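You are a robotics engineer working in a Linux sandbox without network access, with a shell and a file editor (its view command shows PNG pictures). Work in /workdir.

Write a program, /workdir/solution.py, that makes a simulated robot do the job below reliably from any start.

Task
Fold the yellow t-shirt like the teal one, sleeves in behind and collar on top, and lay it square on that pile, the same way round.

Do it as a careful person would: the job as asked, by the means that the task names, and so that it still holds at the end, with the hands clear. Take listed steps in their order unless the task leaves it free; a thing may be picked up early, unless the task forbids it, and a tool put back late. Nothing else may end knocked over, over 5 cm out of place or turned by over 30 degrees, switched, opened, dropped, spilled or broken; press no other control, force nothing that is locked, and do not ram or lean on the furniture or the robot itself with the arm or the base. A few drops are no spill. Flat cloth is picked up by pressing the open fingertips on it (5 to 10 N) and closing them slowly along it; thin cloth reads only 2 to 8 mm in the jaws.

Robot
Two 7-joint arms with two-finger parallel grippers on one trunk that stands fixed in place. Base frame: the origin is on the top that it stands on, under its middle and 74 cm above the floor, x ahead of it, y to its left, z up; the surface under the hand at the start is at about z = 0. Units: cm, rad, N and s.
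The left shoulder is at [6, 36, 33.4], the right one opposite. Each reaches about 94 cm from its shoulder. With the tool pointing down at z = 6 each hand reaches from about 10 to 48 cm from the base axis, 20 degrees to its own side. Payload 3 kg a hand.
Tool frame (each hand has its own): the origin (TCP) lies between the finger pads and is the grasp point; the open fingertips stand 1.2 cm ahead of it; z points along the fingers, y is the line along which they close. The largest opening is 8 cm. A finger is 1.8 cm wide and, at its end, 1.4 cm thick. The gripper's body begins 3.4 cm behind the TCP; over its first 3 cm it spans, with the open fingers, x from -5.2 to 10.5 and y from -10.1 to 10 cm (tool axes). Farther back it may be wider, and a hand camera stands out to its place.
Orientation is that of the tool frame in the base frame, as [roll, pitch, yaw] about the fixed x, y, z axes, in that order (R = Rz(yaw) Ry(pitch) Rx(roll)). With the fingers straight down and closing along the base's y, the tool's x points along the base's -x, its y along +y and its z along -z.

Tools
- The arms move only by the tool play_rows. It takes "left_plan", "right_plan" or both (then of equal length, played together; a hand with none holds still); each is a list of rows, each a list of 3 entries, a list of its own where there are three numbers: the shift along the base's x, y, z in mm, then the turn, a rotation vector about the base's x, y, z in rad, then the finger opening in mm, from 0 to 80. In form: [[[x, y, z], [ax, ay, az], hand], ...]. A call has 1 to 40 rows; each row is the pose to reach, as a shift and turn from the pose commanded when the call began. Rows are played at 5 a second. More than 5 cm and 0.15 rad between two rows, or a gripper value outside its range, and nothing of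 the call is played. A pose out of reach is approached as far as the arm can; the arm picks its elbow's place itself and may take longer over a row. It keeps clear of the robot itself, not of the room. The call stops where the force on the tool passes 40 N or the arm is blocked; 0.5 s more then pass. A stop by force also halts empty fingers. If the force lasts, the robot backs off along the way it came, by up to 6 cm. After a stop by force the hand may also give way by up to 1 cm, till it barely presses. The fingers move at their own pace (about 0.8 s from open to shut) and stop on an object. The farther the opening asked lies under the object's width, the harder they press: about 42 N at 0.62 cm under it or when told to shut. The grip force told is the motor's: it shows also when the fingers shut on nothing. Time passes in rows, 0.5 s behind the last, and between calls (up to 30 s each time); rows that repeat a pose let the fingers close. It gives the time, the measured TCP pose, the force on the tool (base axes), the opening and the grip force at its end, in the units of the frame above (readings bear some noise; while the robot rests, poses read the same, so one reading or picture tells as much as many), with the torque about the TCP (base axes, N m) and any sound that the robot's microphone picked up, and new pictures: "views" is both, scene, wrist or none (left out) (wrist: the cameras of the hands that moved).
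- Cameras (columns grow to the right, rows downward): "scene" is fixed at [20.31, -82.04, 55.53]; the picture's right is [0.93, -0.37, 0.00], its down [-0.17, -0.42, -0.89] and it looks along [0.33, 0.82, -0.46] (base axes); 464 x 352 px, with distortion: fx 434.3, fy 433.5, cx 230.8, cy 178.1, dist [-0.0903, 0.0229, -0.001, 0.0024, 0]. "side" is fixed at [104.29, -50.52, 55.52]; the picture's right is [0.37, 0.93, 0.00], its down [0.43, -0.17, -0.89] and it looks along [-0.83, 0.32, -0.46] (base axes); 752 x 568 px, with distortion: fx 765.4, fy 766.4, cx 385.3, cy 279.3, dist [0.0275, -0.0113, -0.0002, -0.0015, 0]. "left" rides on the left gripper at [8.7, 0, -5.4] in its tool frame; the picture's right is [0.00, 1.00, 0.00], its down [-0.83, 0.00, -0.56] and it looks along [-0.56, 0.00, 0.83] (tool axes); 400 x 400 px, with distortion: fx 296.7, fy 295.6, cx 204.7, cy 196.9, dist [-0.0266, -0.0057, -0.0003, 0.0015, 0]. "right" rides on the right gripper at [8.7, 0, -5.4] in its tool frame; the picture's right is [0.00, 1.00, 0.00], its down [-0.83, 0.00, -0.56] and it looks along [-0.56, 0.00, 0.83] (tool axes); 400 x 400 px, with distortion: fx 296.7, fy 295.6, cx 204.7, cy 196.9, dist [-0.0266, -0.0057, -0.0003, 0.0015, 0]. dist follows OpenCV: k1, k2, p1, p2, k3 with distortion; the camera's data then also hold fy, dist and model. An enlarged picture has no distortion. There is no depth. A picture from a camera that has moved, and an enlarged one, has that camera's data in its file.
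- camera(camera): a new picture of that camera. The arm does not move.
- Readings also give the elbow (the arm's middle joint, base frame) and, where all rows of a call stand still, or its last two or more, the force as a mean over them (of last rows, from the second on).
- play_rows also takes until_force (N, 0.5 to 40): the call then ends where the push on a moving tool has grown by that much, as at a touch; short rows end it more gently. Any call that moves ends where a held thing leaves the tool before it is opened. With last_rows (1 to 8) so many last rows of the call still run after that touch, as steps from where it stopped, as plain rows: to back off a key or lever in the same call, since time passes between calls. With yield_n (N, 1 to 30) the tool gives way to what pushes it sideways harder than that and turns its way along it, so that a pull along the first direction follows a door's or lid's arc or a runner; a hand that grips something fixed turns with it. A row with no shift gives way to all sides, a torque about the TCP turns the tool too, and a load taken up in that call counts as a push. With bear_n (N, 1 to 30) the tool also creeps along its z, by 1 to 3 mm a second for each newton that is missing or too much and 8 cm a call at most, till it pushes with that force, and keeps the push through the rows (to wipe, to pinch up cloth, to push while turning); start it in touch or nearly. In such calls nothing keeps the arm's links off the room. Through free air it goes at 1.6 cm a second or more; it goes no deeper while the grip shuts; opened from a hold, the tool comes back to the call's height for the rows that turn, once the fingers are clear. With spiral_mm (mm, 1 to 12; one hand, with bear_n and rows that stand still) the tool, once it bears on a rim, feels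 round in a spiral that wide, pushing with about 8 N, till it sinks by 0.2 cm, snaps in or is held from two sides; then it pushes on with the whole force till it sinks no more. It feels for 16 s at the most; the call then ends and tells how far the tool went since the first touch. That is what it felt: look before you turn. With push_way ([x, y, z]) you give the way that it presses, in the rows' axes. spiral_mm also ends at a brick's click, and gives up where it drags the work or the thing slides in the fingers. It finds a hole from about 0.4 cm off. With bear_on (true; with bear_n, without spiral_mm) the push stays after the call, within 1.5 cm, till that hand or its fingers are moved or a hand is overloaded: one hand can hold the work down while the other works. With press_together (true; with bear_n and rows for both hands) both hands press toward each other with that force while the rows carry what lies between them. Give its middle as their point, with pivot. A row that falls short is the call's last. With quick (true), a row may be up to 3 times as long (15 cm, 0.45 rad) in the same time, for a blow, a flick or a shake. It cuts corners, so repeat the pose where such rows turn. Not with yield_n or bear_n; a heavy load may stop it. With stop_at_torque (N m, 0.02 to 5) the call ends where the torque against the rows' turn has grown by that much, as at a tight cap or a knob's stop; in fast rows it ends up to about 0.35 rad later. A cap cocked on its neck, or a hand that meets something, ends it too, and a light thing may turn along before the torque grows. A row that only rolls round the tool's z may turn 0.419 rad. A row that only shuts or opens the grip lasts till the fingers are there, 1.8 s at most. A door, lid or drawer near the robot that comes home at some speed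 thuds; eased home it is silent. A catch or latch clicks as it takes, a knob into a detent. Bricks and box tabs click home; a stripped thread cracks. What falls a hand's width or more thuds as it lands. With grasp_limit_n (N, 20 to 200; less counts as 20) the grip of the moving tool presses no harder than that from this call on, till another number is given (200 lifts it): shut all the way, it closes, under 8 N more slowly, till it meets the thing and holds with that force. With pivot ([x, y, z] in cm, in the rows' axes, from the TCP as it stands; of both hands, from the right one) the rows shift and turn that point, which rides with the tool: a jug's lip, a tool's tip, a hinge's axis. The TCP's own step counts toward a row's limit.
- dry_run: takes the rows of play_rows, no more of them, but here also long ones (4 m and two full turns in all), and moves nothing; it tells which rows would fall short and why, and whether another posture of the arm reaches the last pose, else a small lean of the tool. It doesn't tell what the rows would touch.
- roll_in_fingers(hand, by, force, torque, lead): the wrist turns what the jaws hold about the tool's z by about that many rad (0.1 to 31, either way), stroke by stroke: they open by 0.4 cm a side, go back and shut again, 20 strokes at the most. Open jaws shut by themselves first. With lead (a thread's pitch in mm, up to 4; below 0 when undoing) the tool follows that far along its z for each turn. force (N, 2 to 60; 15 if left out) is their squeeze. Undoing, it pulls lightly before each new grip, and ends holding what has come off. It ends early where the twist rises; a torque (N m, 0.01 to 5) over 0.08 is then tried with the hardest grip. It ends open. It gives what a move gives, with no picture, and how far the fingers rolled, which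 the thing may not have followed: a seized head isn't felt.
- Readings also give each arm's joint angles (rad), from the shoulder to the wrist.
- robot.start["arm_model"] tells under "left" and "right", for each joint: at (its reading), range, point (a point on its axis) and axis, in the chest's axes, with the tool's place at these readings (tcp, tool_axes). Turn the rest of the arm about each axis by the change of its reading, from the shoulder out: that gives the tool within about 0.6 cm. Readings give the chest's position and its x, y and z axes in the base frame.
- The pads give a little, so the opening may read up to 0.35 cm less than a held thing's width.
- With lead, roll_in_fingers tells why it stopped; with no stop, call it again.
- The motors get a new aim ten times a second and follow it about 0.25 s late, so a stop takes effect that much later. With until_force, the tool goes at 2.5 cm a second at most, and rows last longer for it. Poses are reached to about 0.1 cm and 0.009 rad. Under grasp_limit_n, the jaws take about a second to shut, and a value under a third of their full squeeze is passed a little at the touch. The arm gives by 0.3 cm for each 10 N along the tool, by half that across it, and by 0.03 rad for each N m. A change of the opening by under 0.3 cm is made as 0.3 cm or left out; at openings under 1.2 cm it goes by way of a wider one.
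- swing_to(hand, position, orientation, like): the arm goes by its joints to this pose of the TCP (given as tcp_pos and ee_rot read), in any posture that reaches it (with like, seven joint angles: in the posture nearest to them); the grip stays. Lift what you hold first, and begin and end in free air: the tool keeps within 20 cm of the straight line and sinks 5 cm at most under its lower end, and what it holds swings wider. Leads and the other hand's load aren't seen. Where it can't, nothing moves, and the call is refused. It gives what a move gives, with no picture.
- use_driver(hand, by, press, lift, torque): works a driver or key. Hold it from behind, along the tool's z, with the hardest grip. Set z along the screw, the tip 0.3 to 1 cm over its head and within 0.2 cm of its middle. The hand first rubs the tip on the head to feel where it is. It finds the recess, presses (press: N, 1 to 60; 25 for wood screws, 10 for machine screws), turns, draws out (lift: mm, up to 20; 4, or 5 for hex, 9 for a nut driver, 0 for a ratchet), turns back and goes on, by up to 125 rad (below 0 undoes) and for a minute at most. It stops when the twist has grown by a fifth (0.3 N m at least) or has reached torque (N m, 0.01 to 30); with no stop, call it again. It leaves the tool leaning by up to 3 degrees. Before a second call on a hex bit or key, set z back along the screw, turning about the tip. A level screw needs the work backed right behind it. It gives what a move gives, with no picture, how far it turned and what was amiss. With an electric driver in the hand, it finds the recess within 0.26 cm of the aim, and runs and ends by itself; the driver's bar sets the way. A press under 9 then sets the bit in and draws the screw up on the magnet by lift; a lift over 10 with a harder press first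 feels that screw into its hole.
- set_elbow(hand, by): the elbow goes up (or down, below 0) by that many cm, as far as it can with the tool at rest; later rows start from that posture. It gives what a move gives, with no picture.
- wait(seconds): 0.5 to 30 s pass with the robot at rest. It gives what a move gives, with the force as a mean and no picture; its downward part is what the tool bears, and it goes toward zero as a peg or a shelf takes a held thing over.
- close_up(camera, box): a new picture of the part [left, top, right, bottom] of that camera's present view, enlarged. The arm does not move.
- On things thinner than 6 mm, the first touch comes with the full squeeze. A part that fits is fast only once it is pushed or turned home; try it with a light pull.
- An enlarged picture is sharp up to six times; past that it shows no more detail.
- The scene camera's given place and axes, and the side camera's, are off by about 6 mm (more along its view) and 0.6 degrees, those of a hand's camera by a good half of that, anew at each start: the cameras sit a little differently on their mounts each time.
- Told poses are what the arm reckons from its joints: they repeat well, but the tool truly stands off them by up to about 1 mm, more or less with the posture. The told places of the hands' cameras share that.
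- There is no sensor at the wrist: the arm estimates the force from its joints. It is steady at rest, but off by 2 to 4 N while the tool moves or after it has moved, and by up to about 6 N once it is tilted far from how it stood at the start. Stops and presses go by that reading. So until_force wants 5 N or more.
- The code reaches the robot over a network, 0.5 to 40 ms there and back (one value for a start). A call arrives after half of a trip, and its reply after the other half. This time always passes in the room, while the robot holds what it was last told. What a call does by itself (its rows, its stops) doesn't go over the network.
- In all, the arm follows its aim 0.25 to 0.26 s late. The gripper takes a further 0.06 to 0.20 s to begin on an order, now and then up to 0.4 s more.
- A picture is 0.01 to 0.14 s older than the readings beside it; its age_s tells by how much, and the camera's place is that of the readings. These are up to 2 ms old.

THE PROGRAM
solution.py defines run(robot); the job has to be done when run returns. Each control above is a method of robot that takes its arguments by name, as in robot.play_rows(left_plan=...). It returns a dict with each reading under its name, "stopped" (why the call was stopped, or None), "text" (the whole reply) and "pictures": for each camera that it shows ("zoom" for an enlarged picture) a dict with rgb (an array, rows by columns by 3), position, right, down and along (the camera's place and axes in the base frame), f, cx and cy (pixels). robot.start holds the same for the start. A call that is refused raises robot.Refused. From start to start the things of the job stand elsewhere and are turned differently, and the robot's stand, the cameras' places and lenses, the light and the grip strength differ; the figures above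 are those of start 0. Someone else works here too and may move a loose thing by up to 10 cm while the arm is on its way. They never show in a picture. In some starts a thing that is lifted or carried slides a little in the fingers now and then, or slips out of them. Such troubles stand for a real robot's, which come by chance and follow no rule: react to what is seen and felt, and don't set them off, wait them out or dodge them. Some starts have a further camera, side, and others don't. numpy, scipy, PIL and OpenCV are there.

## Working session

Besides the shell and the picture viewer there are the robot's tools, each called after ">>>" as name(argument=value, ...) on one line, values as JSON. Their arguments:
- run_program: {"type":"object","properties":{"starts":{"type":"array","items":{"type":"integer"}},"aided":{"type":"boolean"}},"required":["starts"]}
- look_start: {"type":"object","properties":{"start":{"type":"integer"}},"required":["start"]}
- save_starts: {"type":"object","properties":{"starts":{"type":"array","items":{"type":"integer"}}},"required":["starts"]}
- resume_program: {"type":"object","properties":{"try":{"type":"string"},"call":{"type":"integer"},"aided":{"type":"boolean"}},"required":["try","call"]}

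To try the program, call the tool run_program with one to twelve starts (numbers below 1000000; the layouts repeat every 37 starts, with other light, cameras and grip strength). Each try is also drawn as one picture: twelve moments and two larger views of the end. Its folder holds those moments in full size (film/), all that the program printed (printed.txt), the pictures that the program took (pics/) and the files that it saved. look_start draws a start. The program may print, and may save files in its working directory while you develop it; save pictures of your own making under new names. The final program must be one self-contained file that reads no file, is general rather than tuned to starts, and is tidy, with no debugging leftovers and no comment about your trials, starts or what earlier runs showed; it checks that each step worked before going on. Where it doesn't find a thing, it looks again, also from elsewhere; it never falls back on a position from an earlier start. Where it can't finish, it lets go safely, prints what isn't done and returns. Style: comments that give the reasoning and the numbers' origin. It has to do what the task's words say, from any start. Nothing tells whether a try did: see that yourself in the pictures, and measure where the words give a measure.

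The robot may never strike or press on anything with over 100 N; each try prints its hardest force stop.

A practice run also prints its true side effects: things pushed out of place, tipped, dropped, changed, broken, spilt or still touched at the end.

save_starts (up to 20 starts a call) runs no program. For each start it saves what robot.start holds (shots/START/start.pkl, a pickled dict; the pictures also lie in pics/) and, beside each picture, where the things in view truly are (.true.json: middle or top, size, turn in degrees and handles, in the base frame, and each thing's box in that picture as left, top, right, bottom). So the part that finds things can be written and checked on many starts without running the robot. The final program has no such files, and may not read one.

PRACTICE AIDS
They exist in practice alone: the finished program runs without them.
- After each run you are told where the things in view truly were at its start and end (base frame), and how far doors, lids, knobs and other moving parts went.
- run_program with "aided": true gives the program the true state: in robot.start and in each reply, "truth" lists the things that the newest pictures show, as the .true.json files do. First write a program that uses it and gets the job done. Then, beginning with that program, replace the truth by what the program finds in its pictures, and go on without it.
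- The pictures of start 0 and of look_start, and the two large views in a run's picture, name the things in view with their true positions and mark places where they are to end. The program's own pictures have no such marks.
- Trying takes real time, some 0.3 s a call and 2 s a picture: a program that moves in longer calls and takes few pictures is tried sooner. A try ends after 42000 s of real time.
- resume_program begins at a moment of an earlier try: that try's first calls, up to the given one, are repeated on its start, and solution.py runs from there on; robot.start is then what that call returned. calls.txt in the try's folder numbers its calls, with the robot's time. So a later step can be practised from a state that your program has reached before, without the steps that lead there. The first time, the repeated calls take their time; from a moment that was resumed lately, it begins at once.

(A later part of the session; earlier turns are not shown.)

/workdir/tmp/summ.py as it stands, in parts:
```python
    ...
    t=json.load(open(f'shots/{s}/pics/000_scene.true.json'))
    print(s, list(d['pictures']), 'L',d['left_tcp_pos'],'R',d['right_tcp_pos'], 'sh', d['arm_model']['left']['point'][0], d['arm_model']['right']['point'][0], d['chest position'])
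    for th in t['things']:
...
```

View /workdir/tmp/m0.png

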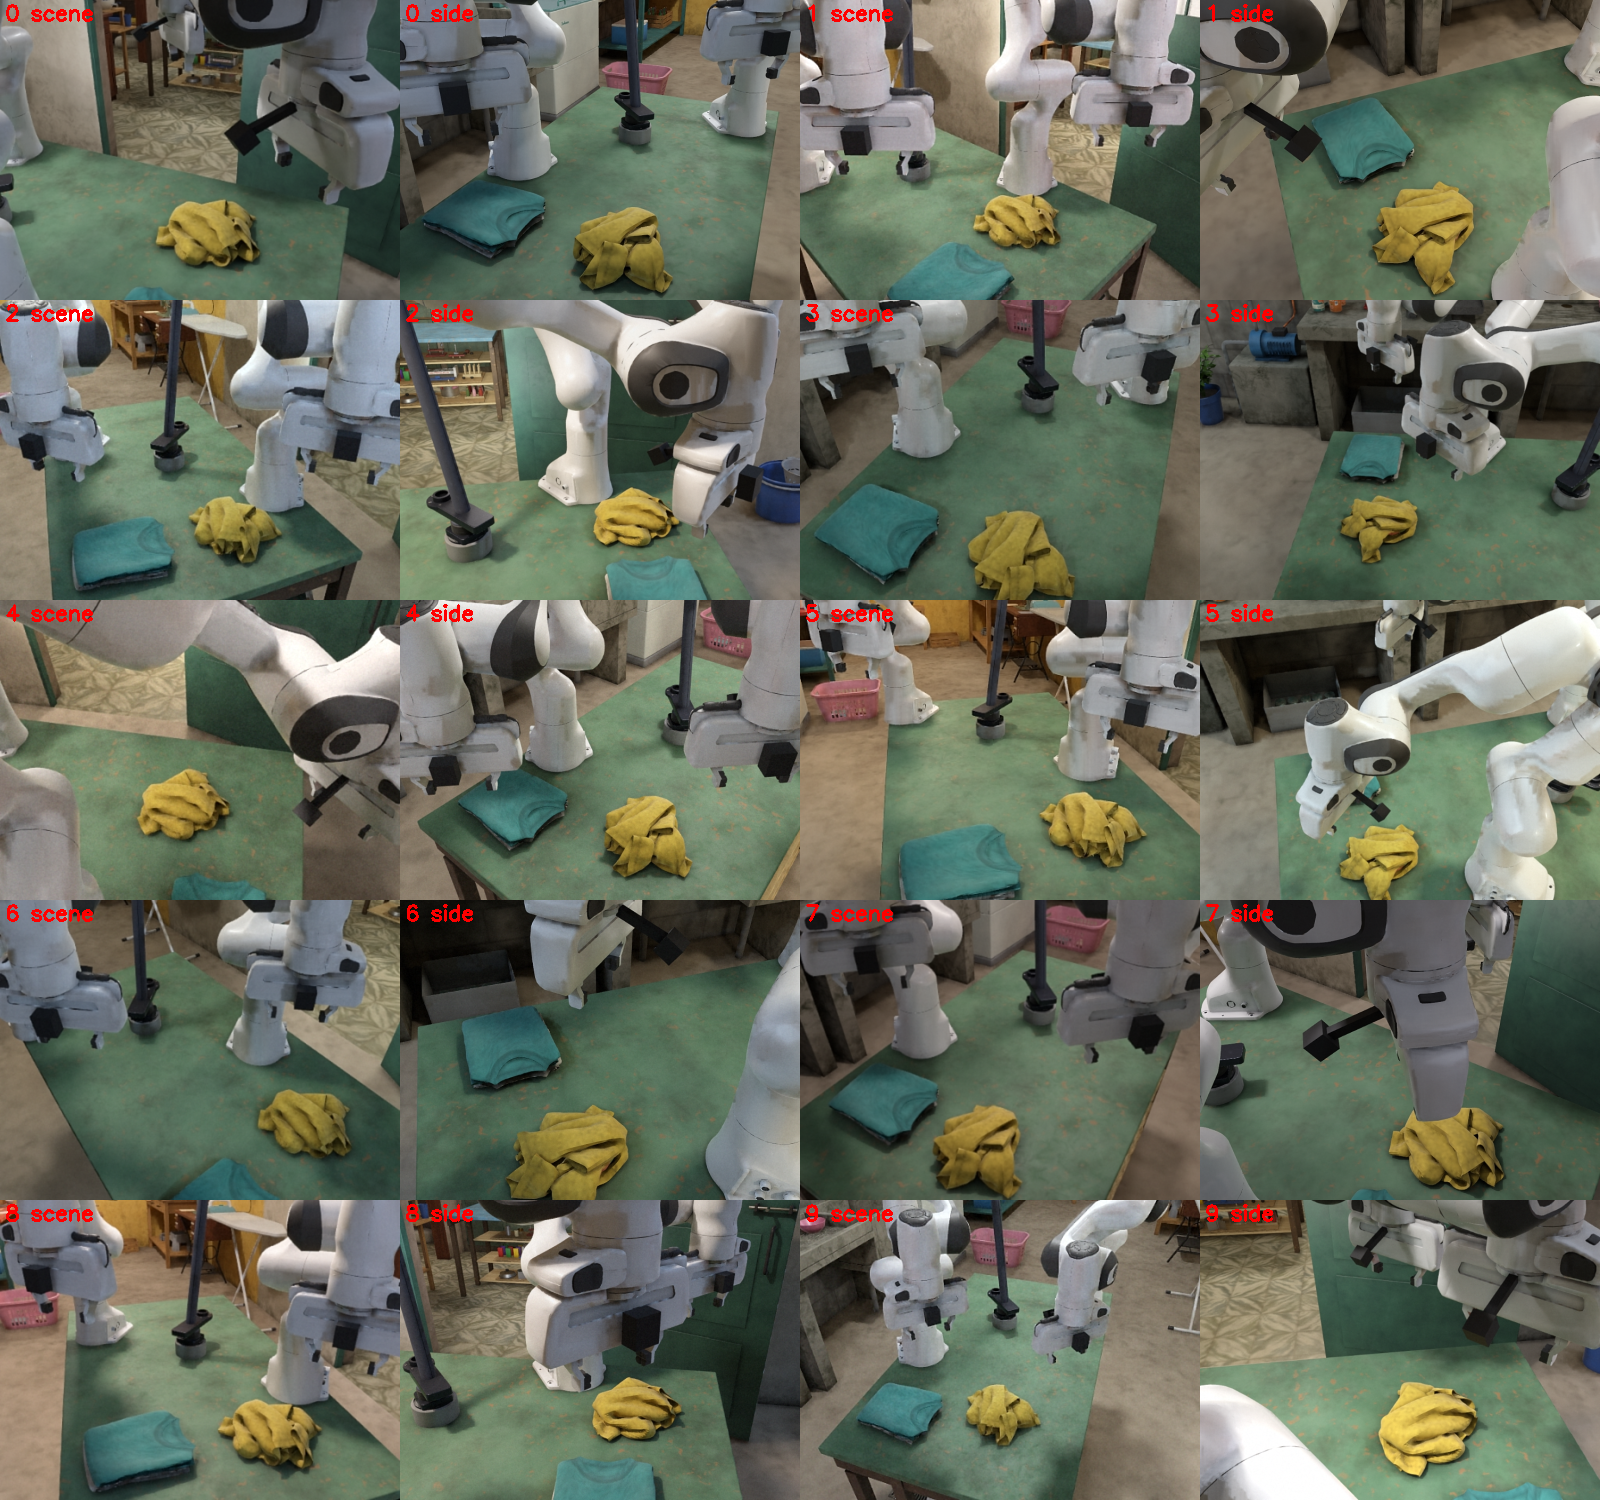

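View /workdir/tmp/m20.png

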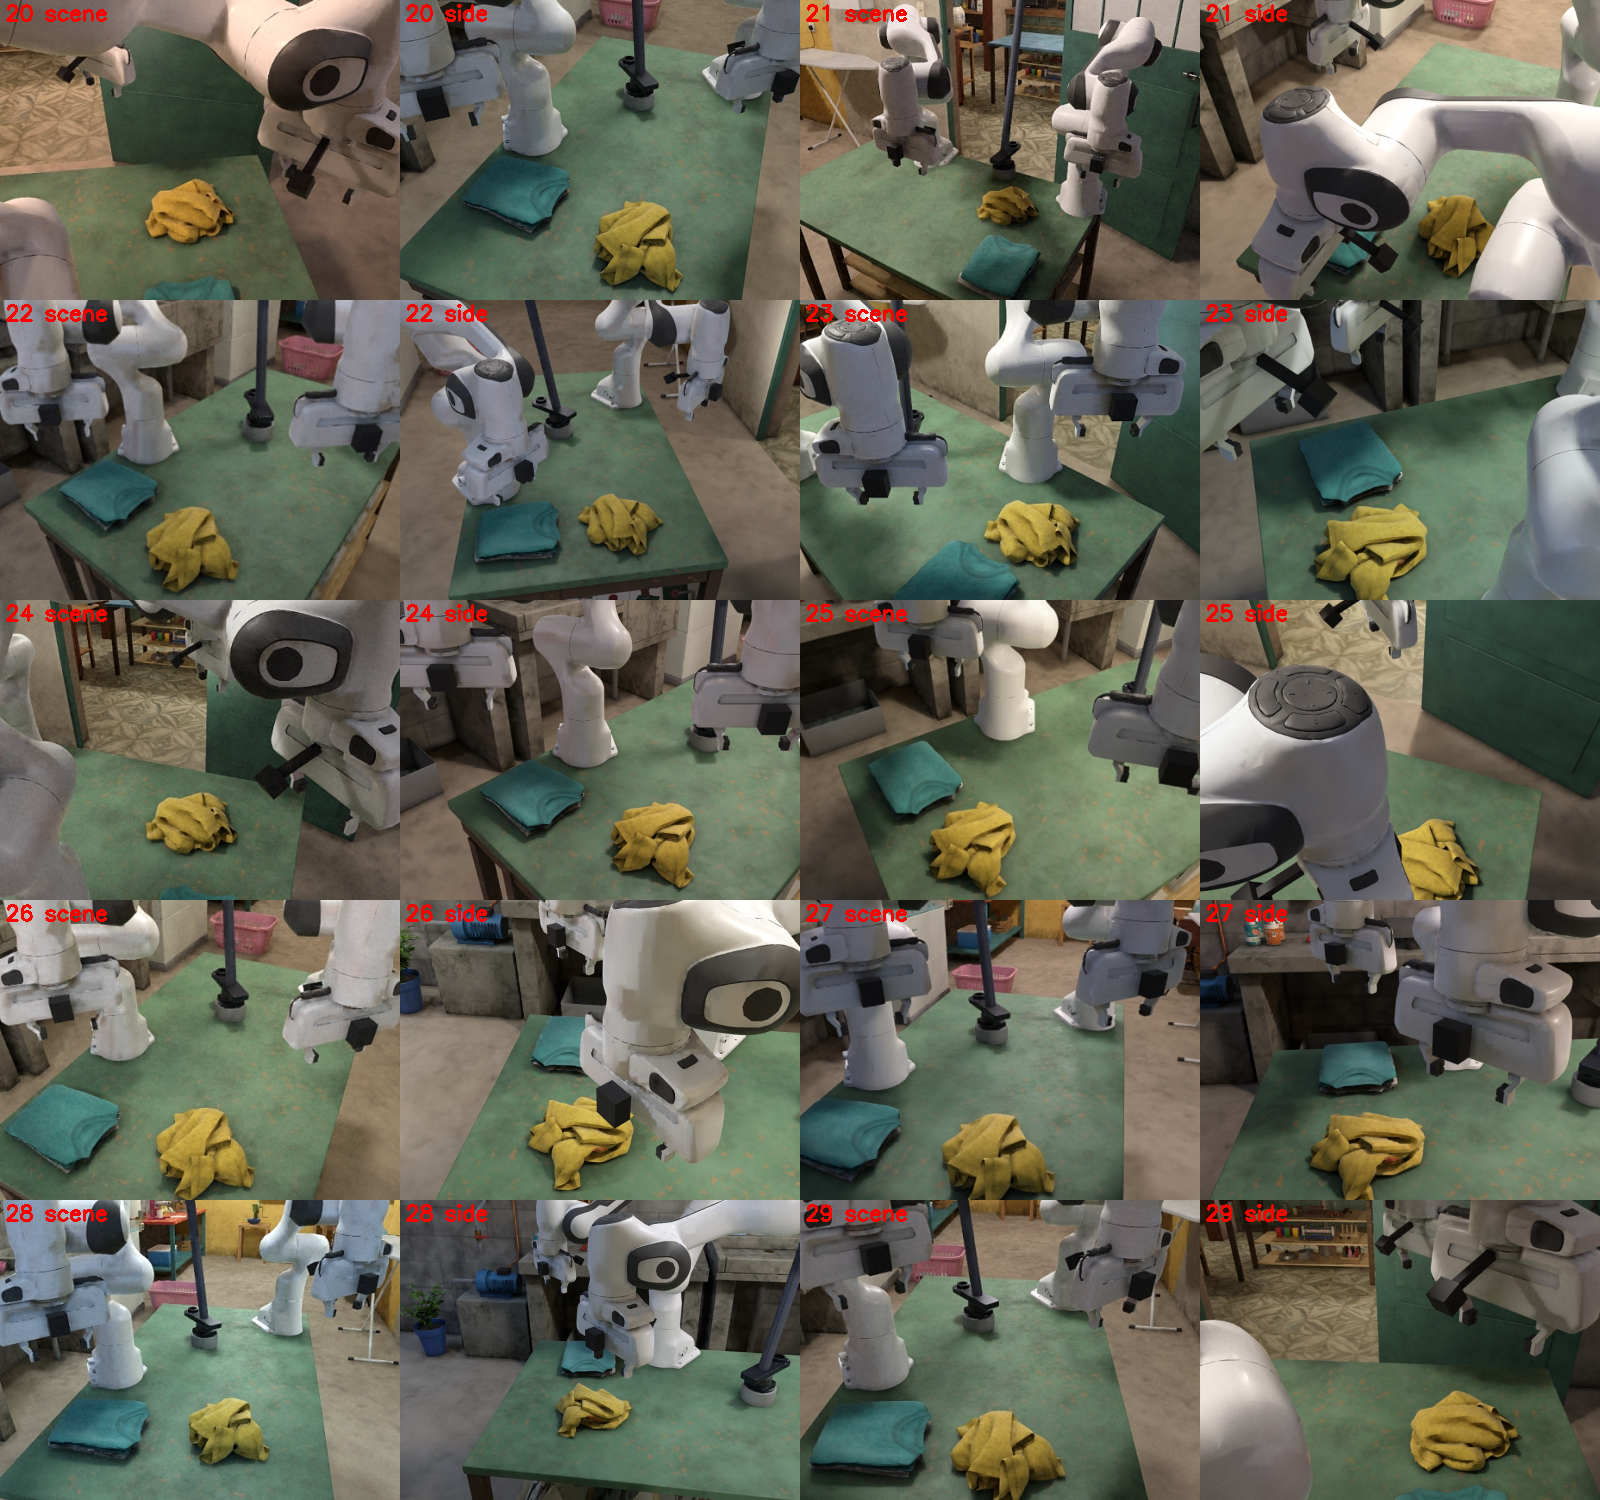

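```bash
cd /workdir; cat > tmp/util.py <<'E'
import pickle, json, numpy as np, cv2
def project(cam,P):
    P=np.asarray(P,float)
    d=P-np.asarray(cam['position'])
    z=d@np.asarray(cam['along']); x=d@np.asarray(cam['right'])/z; y=d@np.asarray(cam['down'])/z
    k=cam.get('dist')
    r2=x*x+y*y
    if k is not None:
        s=1+k[0]*r2+k[1]*r2*r2+k[4]*r2**3
        x,y=x*s+2*k[2]*x*y+k[3]*(r2+2*x*x), y*s+k[2]*(r2+2*y*y)+2*k[3]*x*y
    u=cam['f']*x+cam['cx']; v=cam.get('fy',cam['f'])*y+cam['cy']
    bad=(z<=1)|(r2>1.5)
    return np.where(bad,-1e4,u),np.where(bad,-1e4,v)
def top(cam,x0=-60,x1=100,y0=-90,y1=90,res=0.25,z=0):
    xs=np.arange(x1,x0,-res); ys=np.arange(y1,y0,-res)
    X,Y=np.meshgrid(xs,ys,indexing='ij')
    u,v=project(cam,np.stack([X,Y,np.full_like(X,z)],-1))
    return cv2.remap(cam['rgb'],u.astype(np.float32),v.astype(np.float32),cv2.INTER_LINEAR)
def loadpic(p):
    c=json.load(open(p[:-4]+'.json')); c['rgb']=cv2.imread(p)[:,:,::-1].copy(); return c
E
cat > tmp/t1.py <<'E'
from util import *
out=[]
for s in [0,1,2,5,9,21]:
    d=pickle.load(open(f'../shots/{s}/start.pkl','rb'))
    acc=None
    for c in ['left','right','side','scene'][::-1]:
        t=top(d['pictures'][c],res=0.35).astype(float)
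        g=(t[...,1]>t[...,0]*1.1)&(t[...,1]>t[...,2]*1.03)
        if acc is None: acc=t; have=g
        else:
            m=(~have&g)|(acc.sum(-1)==0); acc[m]=t[m]; have|=g
    im=acc.astype(np.uint8)
    for x in range(-60,100,20): cv2.line(im,(0,int((100-x)/.35)),(1000,int((100-x)/.35)),(255,255,255) if x else (255,0,0),1)
    for y in range(-80,90,20): cv2.line(im,(int((90-y)/.35),0),(int((90-y)/.35),1000),(255,255,255) if y else (255,0,0),1)
    cv2.putText(im,f'{s}',(5,20),0,0.7,(255,0,0),2)
    out.append(im)
cv2.imwrite('a.png',np.vstack([np.hstack(out[:3]),np.hstack(out[3:])])[:,:,::-1])
for s in range(37):
    t=json.load(open(f'../shots/{s}/pics/000_scene.true.json'))['things']
    y=t[0]; c=np.array(y['centre']); n=np.array(y['neck'])-c; a=np.arctan2(n[1],n[0])
    R=np.array([[np.cos(a),np.sin(a),0],[-np.sin(a),np.cos(a),0],[0,0,1]])
    print(s,round(np.degrees(a)-t[1]['yaw']),np.round((np.array(y['own_corners'])-c)@R.T,1)[:,:2].ravel())
E
cd tmp; python3 t1.py
```

```text
0 67 [-6.5  0.5 -1.9 -7.5  1.6 -9.5 -5.9  7.2]
1 76 [-6.5  0.3 -1.9 -7.5  1.6 -9.6 -6.   7.1]
2 74 [-6.5  0.4 -2.  -7.5  1.6 -9.5 -6.   7. ]
3 88 [-6.5  0.5 -2.  -7.5  1.6 -9.6 -5.9  7.2]
4 83 [-6.4  0.5 -1.9 -7.5  1.6 -9.5 -5.9  7.1]
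5 74 [-6.5  0.6 -2.  -7.4  1.5 -9.5 -6.   7.2]
6 83 [-6.5  0.5 -1.9 -7.5  1.6 -9.6 -6.   7.2]
7 65 [-6.6  0.5 -2.  -7.4  1.5 -9.5 -6.   7.2]
8 88 [-6.6  0.4 -1.9 -7.6  1.6 -9.6 -6.   7.1]
9 103 [-6.6  0.5 -2.  -7.5  1.5 -9.5 -6.1  7.2]
10 44 [-6.6  0.5 -1.9 -7.5  1.5 -9.5 -6.   7.2]
11 77 [-6.6  0.5 -2.  -7.4  1.5 -9.5 -5.9  7.3]
12 71 [-6.5  0.5 -2.  -7.5  1.5 -9.5 -6.   7.2]
13 76 [-6.5  0.5 -2.  -7.5  1.5 -9.5 -5.9  7.2]
14 60 [-6.6  0.4 -2.  -7.6  1.6 -9.5 -6.   7.2]
15 68 [-6.6  0.5 -1.9 -7.5  1.5 -9.5 -6.   7.1]
16 88 [-6.5  0.5 -1.9 -7.5  1.6 -9.5 -6.   7.2]
17 79 [-6.5  0.5 -2.  -7.5  1.5 -9.5 -5.9  7.2]
18 57 [-6.6  0.5 -2.  -7.4  1.5 -9.5 -6.   7.2]
19 58 [-6.6  0.5 -2.1 -7.5  1.5 -9.6 -5.9  7.1]
20 61 [-6.5  0.6 -2.  -7.4  1.6 -9.5 -5.9  7.3]
21 86 [-6.5  0.5 -1.9 -7.5  1.6 -9.5 -5.9  7.2]
22 96 [-6.6  0.5 -2.  -7.5  1.5 -9.5 -6.1  7.2]
23 70 [-6.5  0.5 -1.9 -7.5  1.5 -9.5 -5.9  7.2]
24 67 [-6.6  0.5 -2.  -7.5  1.5 -9.6 -6.   7.2]
25 81 [-6.6  0.5 -2.  -7.4  1.5 -9.5 -6.   7.3]
26 86 [-6.5  0.6 -2.  -7.4  1.5 -9.5 -5.9  7.2]
27 79 [-6.5  0.5 -1.9 -7.5  1.5 -9.5 -5.9  7.2]
28 56 [-6.5  0.5 -1.9 -7.5  1.6 -9.5 -5.9  7.2]
29 78 [-6.6  0.4 -2.  -7.5  1.6 -9.5 -6.   7.1]
30 102 [-6.5  0.5 -2.  -7.6  1.5 -9.6 -6.   7.2]
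31 64 [-6.5  0.5 -1.9 -7.5  1.5 -9.5 -5.9  7.3]
32 76 [-6.5  0.4 -2.  -7.5  1.6 -9.5 -6.   7.2]
33 79 [-6.5  0.5 -1.9 -7.5  1.6 -9.5 -6.   7.2]
34 53 [-6.5  0.5 -1.9 -7.5  1.7 -9.5 -6.   7.2]
35 67 [-6.6  0.5 -2.  -7.4  1.5 -9.5 -6.   7.2]
36 87 [-6.5  0.5 -2.  -7.4  1.6 -9.5 -5.9  7.2]
```

View /workdir/tmp/a.png

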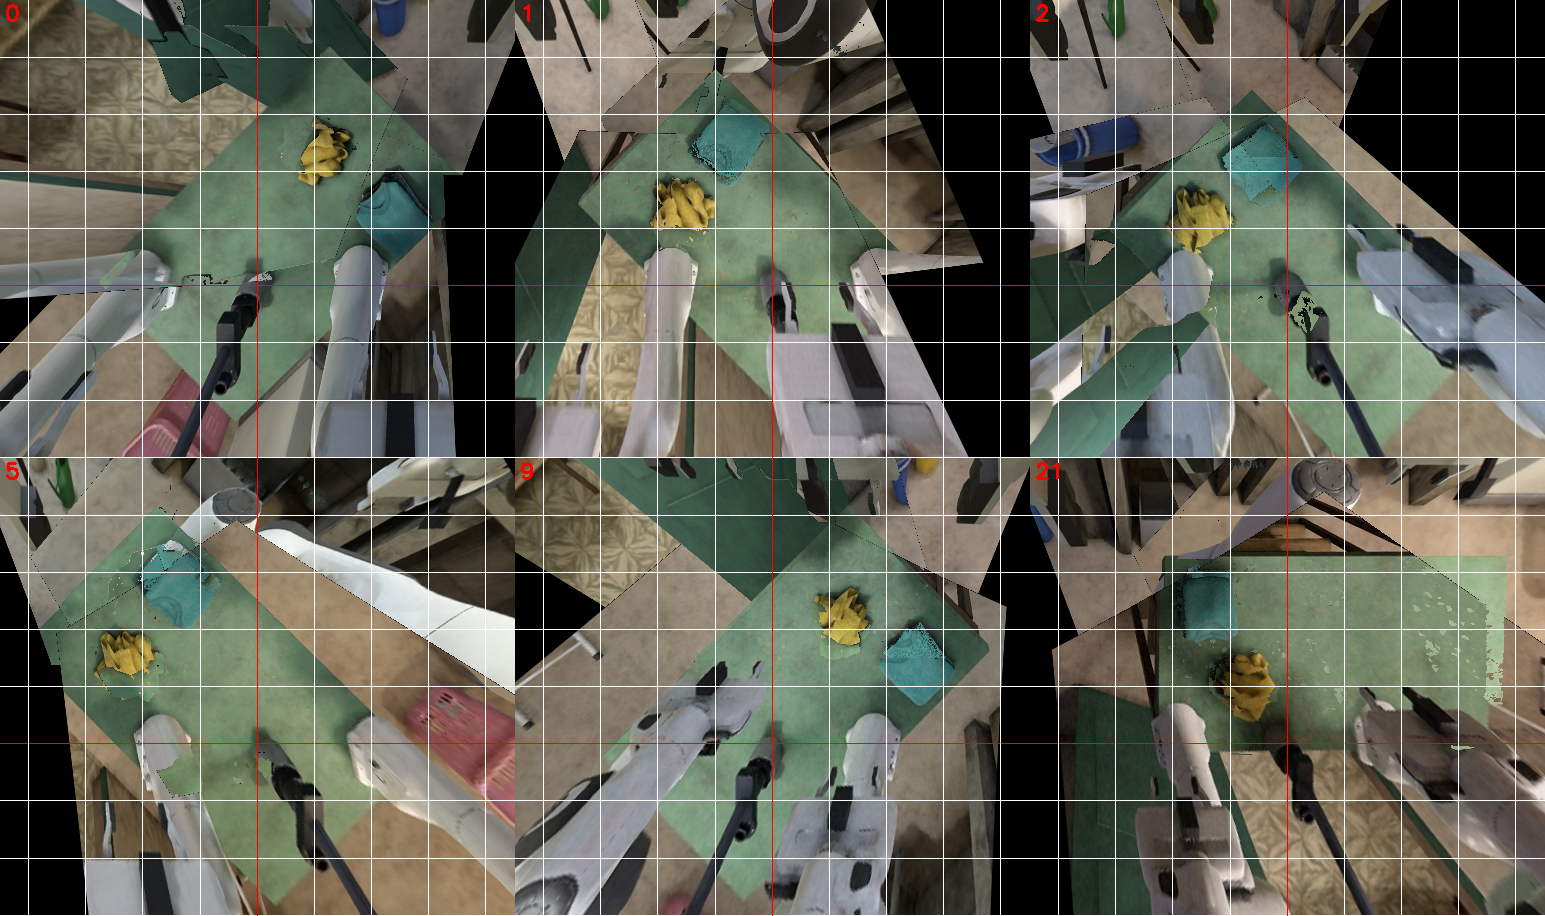

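```bash
cd /workdir; mkdir -p dev; cat > dev/base0.py <<'E'
import numpy as np, cv2, json, time, os, pickle
from scipy.spatial.transform import Rotation as Rot, Slerp

HANDS=('left','right')
def down(yaw=0.0, tilt=0.0, roll=0.0):
    """fingers down; camera looks along heading yaw; tilt>0 swings fingers toward the heading"""
    return Rot.from_euler('z',yaw)*Rot.from_euler('y',-tilt)*Rot.from_euler('x',roll)*Rot.from_euler('y',np.pi)

class Bot:
    def __init__(s,robot):
        s.r=robot; s.last=robot.start; s.grip={h:(80 if s.last[h+'_width']>4 else 0) for h in HANDS}; s.n=0
    def pos(s,h): return np.array(s.last[h+'_tcp_pos'],float)
    def rot(s,h): return Rot.from_euler('xyz',s.last[h+'_ee_rot'])
    def take(s,rep):
        if 'left_tcp_pos' in rep: s.last=rep
        return rep
    def play(s,paths,**kw):
        """paths: hand -> list of (pos, rot, grip) absolute"""
        n=len(next(iter(paths.values())))
        for i in range(0,n,40):
            plans={}
            for h,p in paths.items():
                p0,r0=s.pos(h),s.rot(h)
                plans[h+'_plan']=[[((q-p0)*10).tolist(),(r*r0.inv()).as_rotvec().tolist(),float(g)] for q,r,g in p[i:i+40]]
                s.grip[h]=p[min(n,i+40)-1][2]
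            rep=s.take(s.r.play_rows(**plans,**kw))
            if rep['stopped']:
                print('stopped',rep['stopped']); break
        return rep
    def move(s,step=4.5,hold=0,**kw):
        goals={h:kw.pop(h) for h in HANDS if h in kw}
        n=1; full={}
        for h,g in goals.items():
            p,r,w=(list(g)+[None]*3)[:3]
            p=s.pos(h) if p is None else np.array(p,float); r=s.rot(h) if r is None else r; w=s.grip[h] if w is None else w
            full[h]=p,r,w
            n=max(n,int(np.ceil(np.linalg.norm(p-s.pos(h))/step)),int(np.ceil((r*s.rot(h).inv()).magnitude()/0.14)))
        paths={}
        for h,(p,r,w) in full.items():
            p0,r0=s.pos(h),s.rot(h); rv=(r*r0.inv()).as_rotvec()
            paths[h]=[(p0+(p-p0)*t,Rot.from_rotvec(rv*t)*r0,w) for t in list(np.arange(1,n+1)/n)+[1]*hold]
        return s.play(paths,**kw)
    def say(s,tag=''):
        l=s.last
        print(tag,'t=%.1f'%l['time_s'],'real=%.0f'%(time.time()-T0),*[f"{h[0]}:{l[h+'_tcp_pos']} F{l[h+'_force']} w{l[h+'_width']}" for h in HANDS])
T0=time.time()
E
cat dev/base0.py > solution.py; cat >> solution.py <<'E'
def run(robot):
    print(os.getcwd())
    b=Bot(robot); print(robot.start.get('truth'))
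    b.say()
    r=b.move(left=([35,15,55],down(-0.5,-0.5)),right=([35,-40,45],down(0,-0.59)),views='wrist'); b.say(); print(r['text'])
    z=robot.close_up(camera='right',box=[100,0,400,300]); print(z['text']); print({k:(v if k!='rgb' else v.shape) for k,v in z['pictures']['zoom'].items()})
    b.move(right=([46.7,-24.5,12],down(0))); b.say()
    r=b.move(right=([46.7,-24.5,1.5],down(0)),step=1,until_force=6); b.say(); print(r['text'])
    r=b.move(right=(None,None,0),hold=4,views='both'); b.say(); print(r['text']); print(r.get('truth'))
    r=b.move(right=([45,-15,65],None,0),hold=4,views='both'); b.say();print(r.get('truth'))
    r=b.move(left=([25,35,45],down(-1.1,0.9)),views='both'); b.say();print(r.get('truth'))
E
```

```text
(no output)
```

>>> run_program(starts=[0], aided=true)

```text
start 0: the program ran to its end; ended at 19 s after 7 calls; force stops 0; side effects: child tee is still touched; picture: runs/004_start0/film.png
truly, at the start (base frame, cm): yellow t-shirt middle [46.7, -24.5, 2.8], its own corners (two of the hem, then the upper outer ends) [[40.4, -26.3, 0.2], [47.5, -32.2, 0.2], [51.5, -32.9, 0.1], [38.7, -19.8, 0.1]], the middle of its top edge [56.3, -21.0, 0.2], 21% lying open; folded teal t-shirt middle [27.4, -47.6, 3.1], turned -47.0 degrees; folded white t-shirt middle [27.2, -47.6, 1.0], turned -50.0 degrees
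truly, at the end (base frame, cm): yellow t-shirt middle [45.0, -15.4, 60.8], its own corners (two of the hem, then the upper outer ends) [[41.0, -14.7, 54.9], [47.2, -20.2, 57.6], [49.6, -22.2, 59.0], [37.4, -14.5, 49.9]], the middle of its top edge [54.1, -13.8, 54.0], 14% lying open
as asked; the commanded pose now lies on the row's line, as far along as the tool got
 t=12.1 real=200 l:[35.01, 15.02, 54.95] F[-0.5, -0.4, 0.4] w8.01 r:[46.74, -24.49, 3.22] F[0.6, 0.4, 7.7] w1.29
time_s: 12.1
left_tcp_pos: [35.01, 15.02, 54.95]
left_ee_rot: [3.138, -0.503, 2.646]
left_force: [-0.5, -0.4, 0.4]
left_mean force: [-0.5, -0.4, 0.34]
left_wrist_torque: [0.01, -0.19, -0.06]
left_width: 8.01
left_grasp_force: 0.0
left_joint angles: [0.576, -0.244, 0.016, 1.735, 0.054, 2.15, 0.112]
left_elbow: [6.31, 35.71, 66.09]
right_tcp_pos: [46.74, -24.49, 3.22]
right_ee_rot: [3.14, 0.003, -3.14]
right_force: [0.6, 0.4, 7.7]
right_mean force: [0.89, -0.61, 6.02]
right_wrist_torque: [-0.1, 0.17, 0.07]
right_width: 1.29
right_grasp_force: 38.7
right_joint angles: [-0.007, 0.365, 0.202, 2.601, -0.379, 0.194, 0.553]
right_elbow: [24.8, -34.49, 60.12]
right joints allow a turn about the tool's z of: [2.618, -4.712]
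chest position: [-0.01, -0.0, 33.4]
chest axes: [[1.0, 0.0, 0.0001], [0.0, 1.0, -0.0001], [-0.0001, 0.0001, 1.0]]
[{'name': 'yellow t-shirt', 'centre': [46.7, -24.5, 1.9], 'corners': [[53.1, -33.0, 0.4], [58.8, -20.8, 0.2], [36.8, -18.7, 1.7], [35.0, -23.2, 0.8]], 'top_z': 6.1, 'own_corners': [[40.1, -25.9, 0.2], [47.9, -31.5, 0.6], [51.1, -32.3, 0.1], [38.6, -19.9, 0.1]], 'lies_open': 0.19, 'neck': [56.8, -21.1, 0.2]}, {'name': 'folded teal t-shirt', 'centre': [27.4, -47.6, 3.1], 'size': [18.9, 22.9, 2.1], 'yaw': -47.0, 'tilt': 0, 'foot_top_z': [2.1, 4.2]}, {'name': 'folded white t-shirt', 'centre': [27.2, -47.6, 1.0], 'size': [18.9, 22.9, 2.1], 'yaw': -50.0, 'tilt': 0, 'foot_top_z': [-0.2, 2.2]}]
 t=16.2 real=323 l:[35.02, 15.01, 54.95] F[-0.9, -0.1, 0.6] w8.01 r:[44.94, -15.12, 64.77] F[0.2, -2.1, 1.1] w1.26
[{'name': 'yellow t-shirt', 'centre': [45.0, -15.4, 60.8], 'corners': [[50.6, -23.3, 59.7], [56.9, -15.3, 57.4], [41.8, -8.8, 62.6], [33.2, -14.5, 57.2]], 'top_z': 67.0, 'own_corners': [[41.0, -14.7, 54.9], [47.2, -20.1, 57.5], [49.6, -22.2, 59.0], [37.4, -14.4, 49.8]], 'lies_open': 0.14, 'neck': [54.1, -13.8, 54.0]}]
 t=18.9 real=408 l:[24.93, 34.99, 44.96] F[1.4, -0.2, 0.4] w8.01 r:[44.95, -15.12, 64.77] F[1.4, -2.0, 1.3] w1.26
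[{'name': 'yellow t-shirt', 'centre': [45.0, -15.4, 60.8], 'corners': [[50.6, -23.3, 59.7], [56.9, -15.3, 57.4], [41.8, -8.8, 62.6], [33.2, -14.6, 57.2]], 'top_z': 67.0, 'own_corners': [[41.0, -14.7, 54.9], [47.2, -20.2, 57.6], [49.6, -22.2, 59.0], [37.4, -14.5, 49.9]], 'lies_open': 0.14, 'neck': [54.1, -13.8, 54.0]}]
```

```bash
cd /workdir; ls -R runs/004_start0 | head -60; cat runs/004_start0/calls.txt; head -c 3000 runs/004_start0/printed.txt; grep -n "real=" runs/004_start0/printed.txt
```

```text
runs/004_start0:
calls.txt
film
film.png
pics
printed.txt
solution.py

runs/004_start0/film:
00_0s.png
01_0s.png
02_9s.png
03_9s.png
04_12s.png
05_12s.png
06_16s.png
07_16s.png
08_19s.png
09_19s.png
10_19s.png
11_19s.png

runs/004_start0/pics:
000_left.json
000_left.png
000_right.json
000_right.png
000_scene.json
000_scene.png
000_side.json
000_side.png
001_left.json
001_left.png
001_right.json
001_right.png
002_zoom.json
002_zoom.png
006_right.json
006_right.png
006_scene.json
006_scene.png
007_right.json
007_right.png
007_scene.json
007_scene.png
008_left.json
008_left.png
008_scene.json
008_scene.png
1 2.1 s play_rows
2 2.1 s close_up
3 4.4 s play_rows
4 8.9 s play_rows
5 12.1 s play_rows
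6 16.2 s play_rows
7 18.9 s play_rows
/workdir/runs/004_start0
[{'name': 'yellow t-shirt', 'centre': [46.7, -24.5, 2.8], 'corners': [[51.3, -34.8, 1.1], [59.2, -22.5, 0.7], [41.9, -15.8, 3.8], [34.9, -22.6, 1.3]], 'top_z': 7.3, 'own_corners': [[40.4, -26.3, 0.2], [47.5, -32.2, 0.2], [51.5, -32.9, 0.1], [38.7, -19.8, 0.1]], 'lies_open': 0.21, 'neck': [56.3, -21.0, 0.2]}, {'name': 'folded teal t-shirt', 'centre': [27.4, -47.6, 3.1], 'size': [18.9, 22.9, 2.1], 'yaw': -47.0, 'tilt': 0, 'foot_top_z': [2.1, 4.2]}, {'name': 'folded white t-shirt', 'centre': [27.2, -47.6, 1.0], 'size': [18.9, 22.9, 2.1], 'yaw': -50.0, 'tilt': 0, 'foot_top_z': [-0.2, 2.2]}]
 t=0.0 real=0 l:[48.48, -1.75, 34.43] F[0.0, 0.0, 0.0] w8.01 r:[47.85, -50.1, 31.29] F[0.0, 0.0, 0.0] w8.01
 t=2.1 real=6 l:[35.03, 15.01, 54.93] F[-0.1, -0.6, -0.1] w8.01 r:[34.99, -40.06, 45.0] F[1.5, -5.4, 0.2] w8.01
time_s: 2.1
left_tcp_pos: [35.03, 15.01, 54.93]
left_ee_rot: [3.14, -0.499, 2.644]
left_force: [-0.1, -0.6, -0.1]
left_wrist_torque: [0.08, -0.16, -0.07]
left_width: 8.01
left_grasp_force: 0.1
left_joint angles: [0.576, -0.246, 0.014, 1.738, 0.054, 2.147, 0.11]
left_elbow: [6.19, 35.7, 66.11]
right_tcp_pos: [34.99, -40.06, 45.0]
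right_ee_rot: [-3.138, -0.586, 3.14]
right_force: [1.5, -5.4, 0.2]
right_wrist_torque: [0.6, 0.13, -0.59]
right_width: 8.01
right_grasp_force: 0.1
right_joint angles: [-0.265, -0.443, 0.14, 2.182, -0.031, 1.981, -0.161]
right_elbow: [0.4, -33.31, 65.49]
left joints allow a turn about the tool's z of: [3.84, -1.92]
right joints allow a turn about the tool's z of: [3.665, -5.061]
chest position: [-0.01, -0.0, 33.4]
chest axes: [[1.0, 0.0001, -0.0001], [-0.0001, 1.0, 0.0], [0.0001, 0.0, 1.0]]
1.30 times; it has an f, cx and cy of its own
{'position': array([ 30.68, -39.96,  54.34]), 'right': array([ 8.0e-04,  1.0e+00, -2.6e-03]), 'down': array([ 1.0e+00, -7.0e-04,  9.8e-03]), 'along': array([ 0.0098, -0.0026, -1.    ]), 'f': 385.1, 'cx': 139.3, 'cy': 263.5, 'age_s': 0.029, 'rgb': (400, 400, 3)}
 t=4.4 real=11 l:[35.01, 15.02, 54.95] F[-0.2, -0.5, 0.2] w8.01 r:[46.73, -24.39, 12.05] F[0.4, -2.8, 0.9] w8.01
stopped stopped in row 11 (right hand): the force on the tool changed by as much as was asked; the commanded pose now lies on the row's line, as far along as the tool got
 t=8.9 real=90 l:[35.01, 15.02, 54.95] F[-0.5, -0.4, 0.3] w8.01 r:[46.72, -24.57, 3.08] F[1.7, -0.8, 3.2] w7.98
time_s: 8.9
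left_tcp_pos: [35.01, 15.02, 54.95]
left_ee_rot: [3.138, -0.503, 2.646]
left_force: [-0.5, -0.4, 0.3]
left_wrist_torque: [0.01, -0.19, -0.07]
left_width: 8.01
left_grasp_force: 0.1
left_joint angles: [0.576, -0.244, 0.016, 1.735, 0.054, 2.15, 0.112]
left_elbow: [6.31, 35.71, 66.09]
right_tcp_pos: [46.72, -24.57, 3.08]
right_ee_rot: [3.14, 0.005, -3.135]
right_force: [1.7, -0.8, 3.2]
right_wrist_torque: [0.03, 0.11, 0.03]
right_width: 7.98
right_grasp_force: 0.0
right_joint angles: [-0.007, 0.368, 0.199, 2.602, -0.386, 0.187, 0.552]
right_elbow: [24.9, -34.5, 60.0]
right joints allow a turn about the tool's z of:3: t=0.0 real=0 l:[48.48, -1.75, 34.43] F[0.0, 0.0, 0.0] w8.01 r:[47.85, -50.1, 31.29] F[0.0, 0.0, 0.0] w8.01
4: t=2.1 real=6 l:[35.03, 15.01, 54.93] F[-0.1, -0.6, -0.1] w8.01 r:[34.99, -40.06, 45.0] F[1.5, -5.4, 0.2] w8.01
28: t=4.4 real=11 l:[35.01, 15.02, 54.95] F[-0.2, -0.5, 0.2] w8.01 r:[46.73, -24.39, 12.05] F[0.4, -2.8, 0.9] w8.01
30: t=8.9 real=90 l:[35.01, 15.02, 54.95] F[-0.5, -0.4, 0.3] w8.01 r:[46.72, -24.57, 3.08] F[1.7, -0.8, 3.2] w7.98
52: t=12.1 real=200 l:[35.01, 15.02, 54.95] F[-0.5, -0.4, 0.4] w8.01 r:[46.74, -24.49, 3.22] F[0.6, 0.4, 7.7] w1.29
76: t=16.2 real=323 l:[35.02, 15.01, 54.95] F[-0.9, -0.1, 0.6] w8.01 r:[44.94, -15.12, 64.77] F[0.2, -2.1, 1.1] w1.26
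78: t=18.9 real=408 l:[24.93, 34.99, 44.96] F[1.4, -0.2, 0.4] w8.01 r:[44.95, -15.12, 64.77] F[1.4, -2.0, 1.3] w1.26
```

View /workdir/runs/004_start0/film.png

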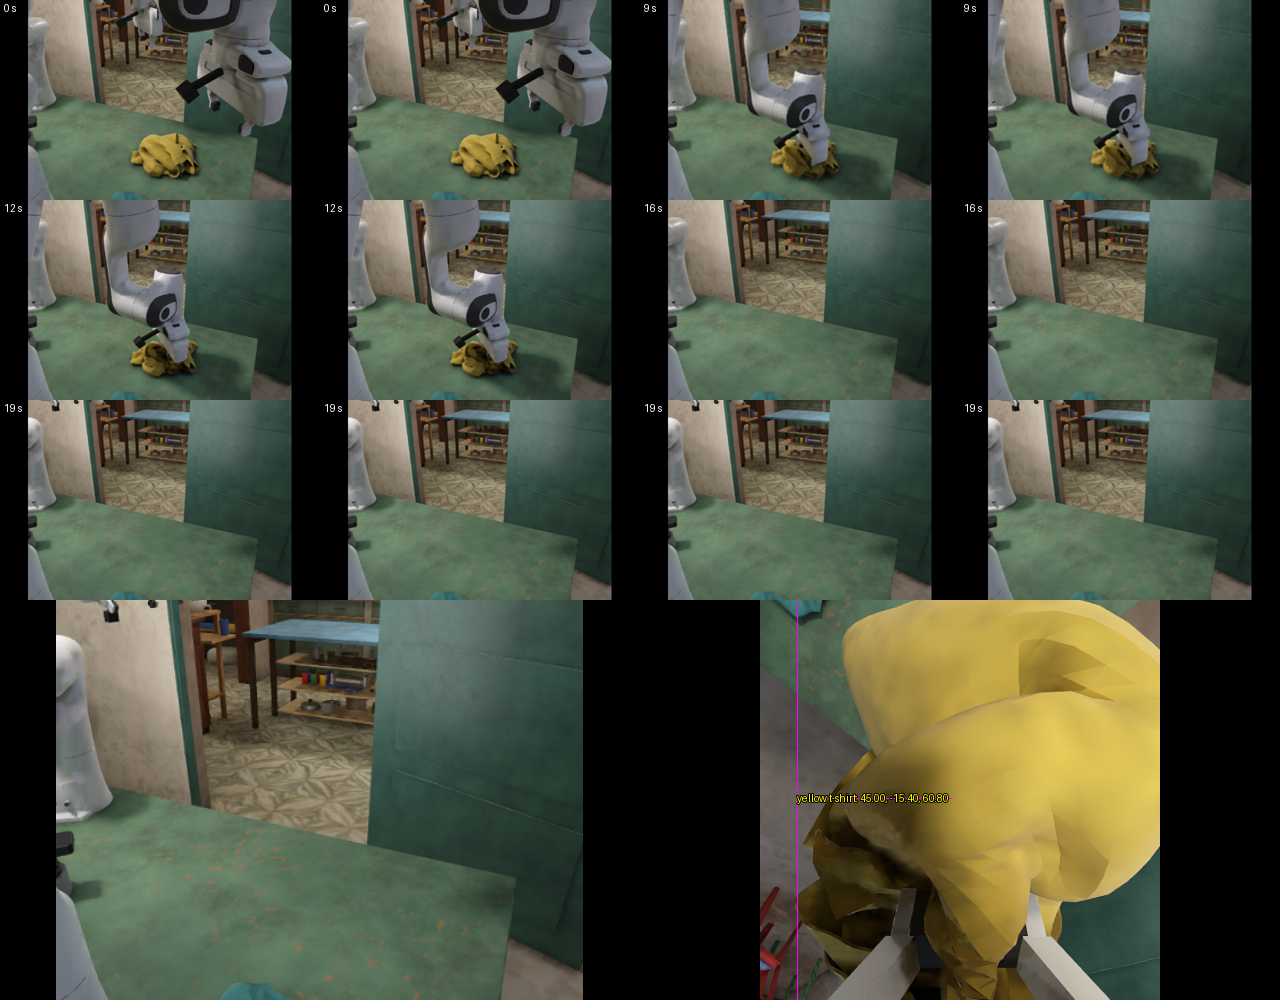

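```bash
cd /workdir; cat > tmp/mont.py <<'E'
import sys,cv2,numpy as np
def mont(files,out,cols=4,h=400):
    ims=[]
    for f in files:
        im=cv2.imread(f)
        if im is None: continue
        s=h/im.shape[0]; im=cv2.resize(im,(int(im.shape[1]*s),h),interpolation=cv2.INTER_AREA if s<1 else cv2.INTER_CUBIC)
        p=f.split('/'); lab=(p[1].split('_',1)[-1].replace('start','s')+' ' if len(p)>2 else '')+p[-1][:-4]
        cv2.putText(im,lab,(4,14),0,0.45,(0,0,0),3); cv2.putText(im,lab,(4,14),0,0.45,(255,255,255),1); ims.append(im)
    rows=[np.hstack(ims[i:i+cols]) for i in range(0,len(ims),cols)]
    W=max(r.shape[1] for r in rows)
    cv2.imwrite(out,np.vstack([np.pad(r,((0,0),(0,W-r.shape[1]),(0,0))) for r in rows]))
if __name__=='__main__': mont(sys.argv[3:],'/workdir/tmp/a.png',int(sys.argv[1]),int(sys.argv[2]))
E
P=runs/004_start0/pics; python3 tmp/mont.py 3 450 $P/001_left.png $P/001_right.png $P/002_zoom.png $P/006_right.png $P/007_right.png $P/008_left.png
```

```text
(no output)
```

View /workdir/tmp/a.png

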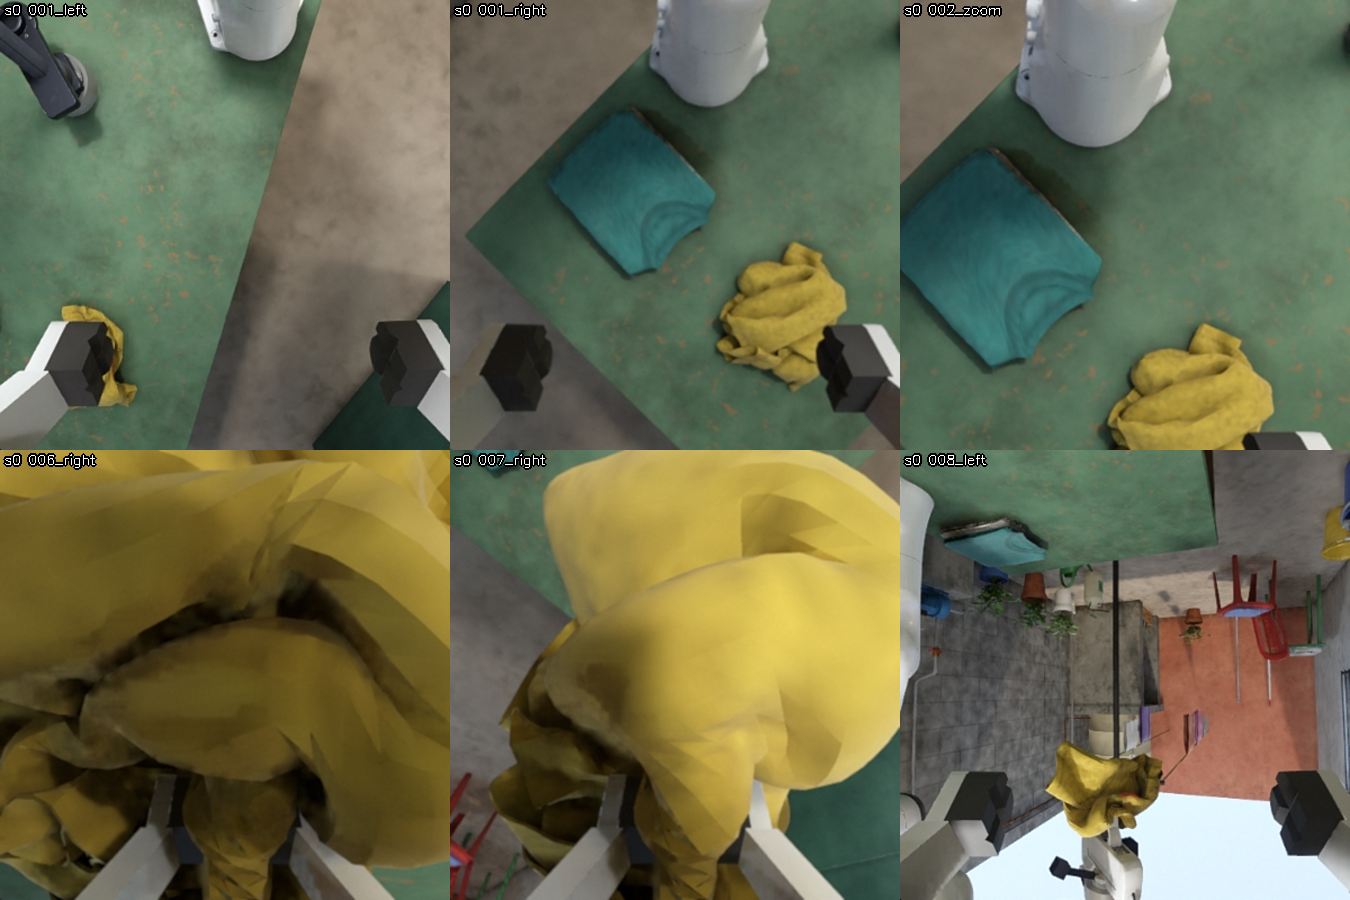

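```bash
cd /workdir; cat dev/base0.py > solution.py; cat >> solution.py <<'E'
def aim(frm,to):
    """tool pose such that the wrist camera at frm looks at to"""
    d=np.array(to,float)-frm; yaw=np.arctan2(d[1],d[0]); t=np.arctan2(np.hypot(d[0],d[1]),-d[2])-0.594
    r=down(yaw,t); return np.array(frm,float)-r.apply([8.7,0,-5.4]),r
def run(robot):
    s=int(os.getcwd().split('start')[-1]); print('wall',time.strftime('%X'))
    b=Bot(robot); y=robot.start['truth'][0]; c=np.array(y['centre'])
    tgt={0:y['own_corners'][3],7:y['neck'],11:y['centre'],19:y['own_corners'][2]}[s]
    tgt=np.array(tgt); d=tgt-c
    if s==11: yaw=0.3; z=5.0; g=40
    else:
        yaw=(np.arctan2(d[1],d[0])+np.pi/2)%np.pi-np.pi/2; z=1.0; g=45
        tgt=tgt-0.5*d/np.linalg.norm(d)
    b.move(left=(*aim([15,30,45],[42,-15,45]),80),right=([tgt[0],tgt[1],10],down(yaw),g),views='wrist'); b.say()
    b.move(right=([tgt[0],tgt[1],z],),step=3,hold=1); b.say()
    b.move(right=(None,None,0),views='wrist'); b.say()
    r=b.move(right=([42,-15,72],down(0),0),hold=2); b.say()
    r=robot.camera(camera='left'); print(r.get('truth'))
    r=b.move(right=([42,-15,72],down(1.4),0)); b.say()
    r=robot.camera(camera='left'); print(r.get('truth'))
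    b.say(); print('wall',time.strftime('%X'))
E
```

```text
(no output)
```

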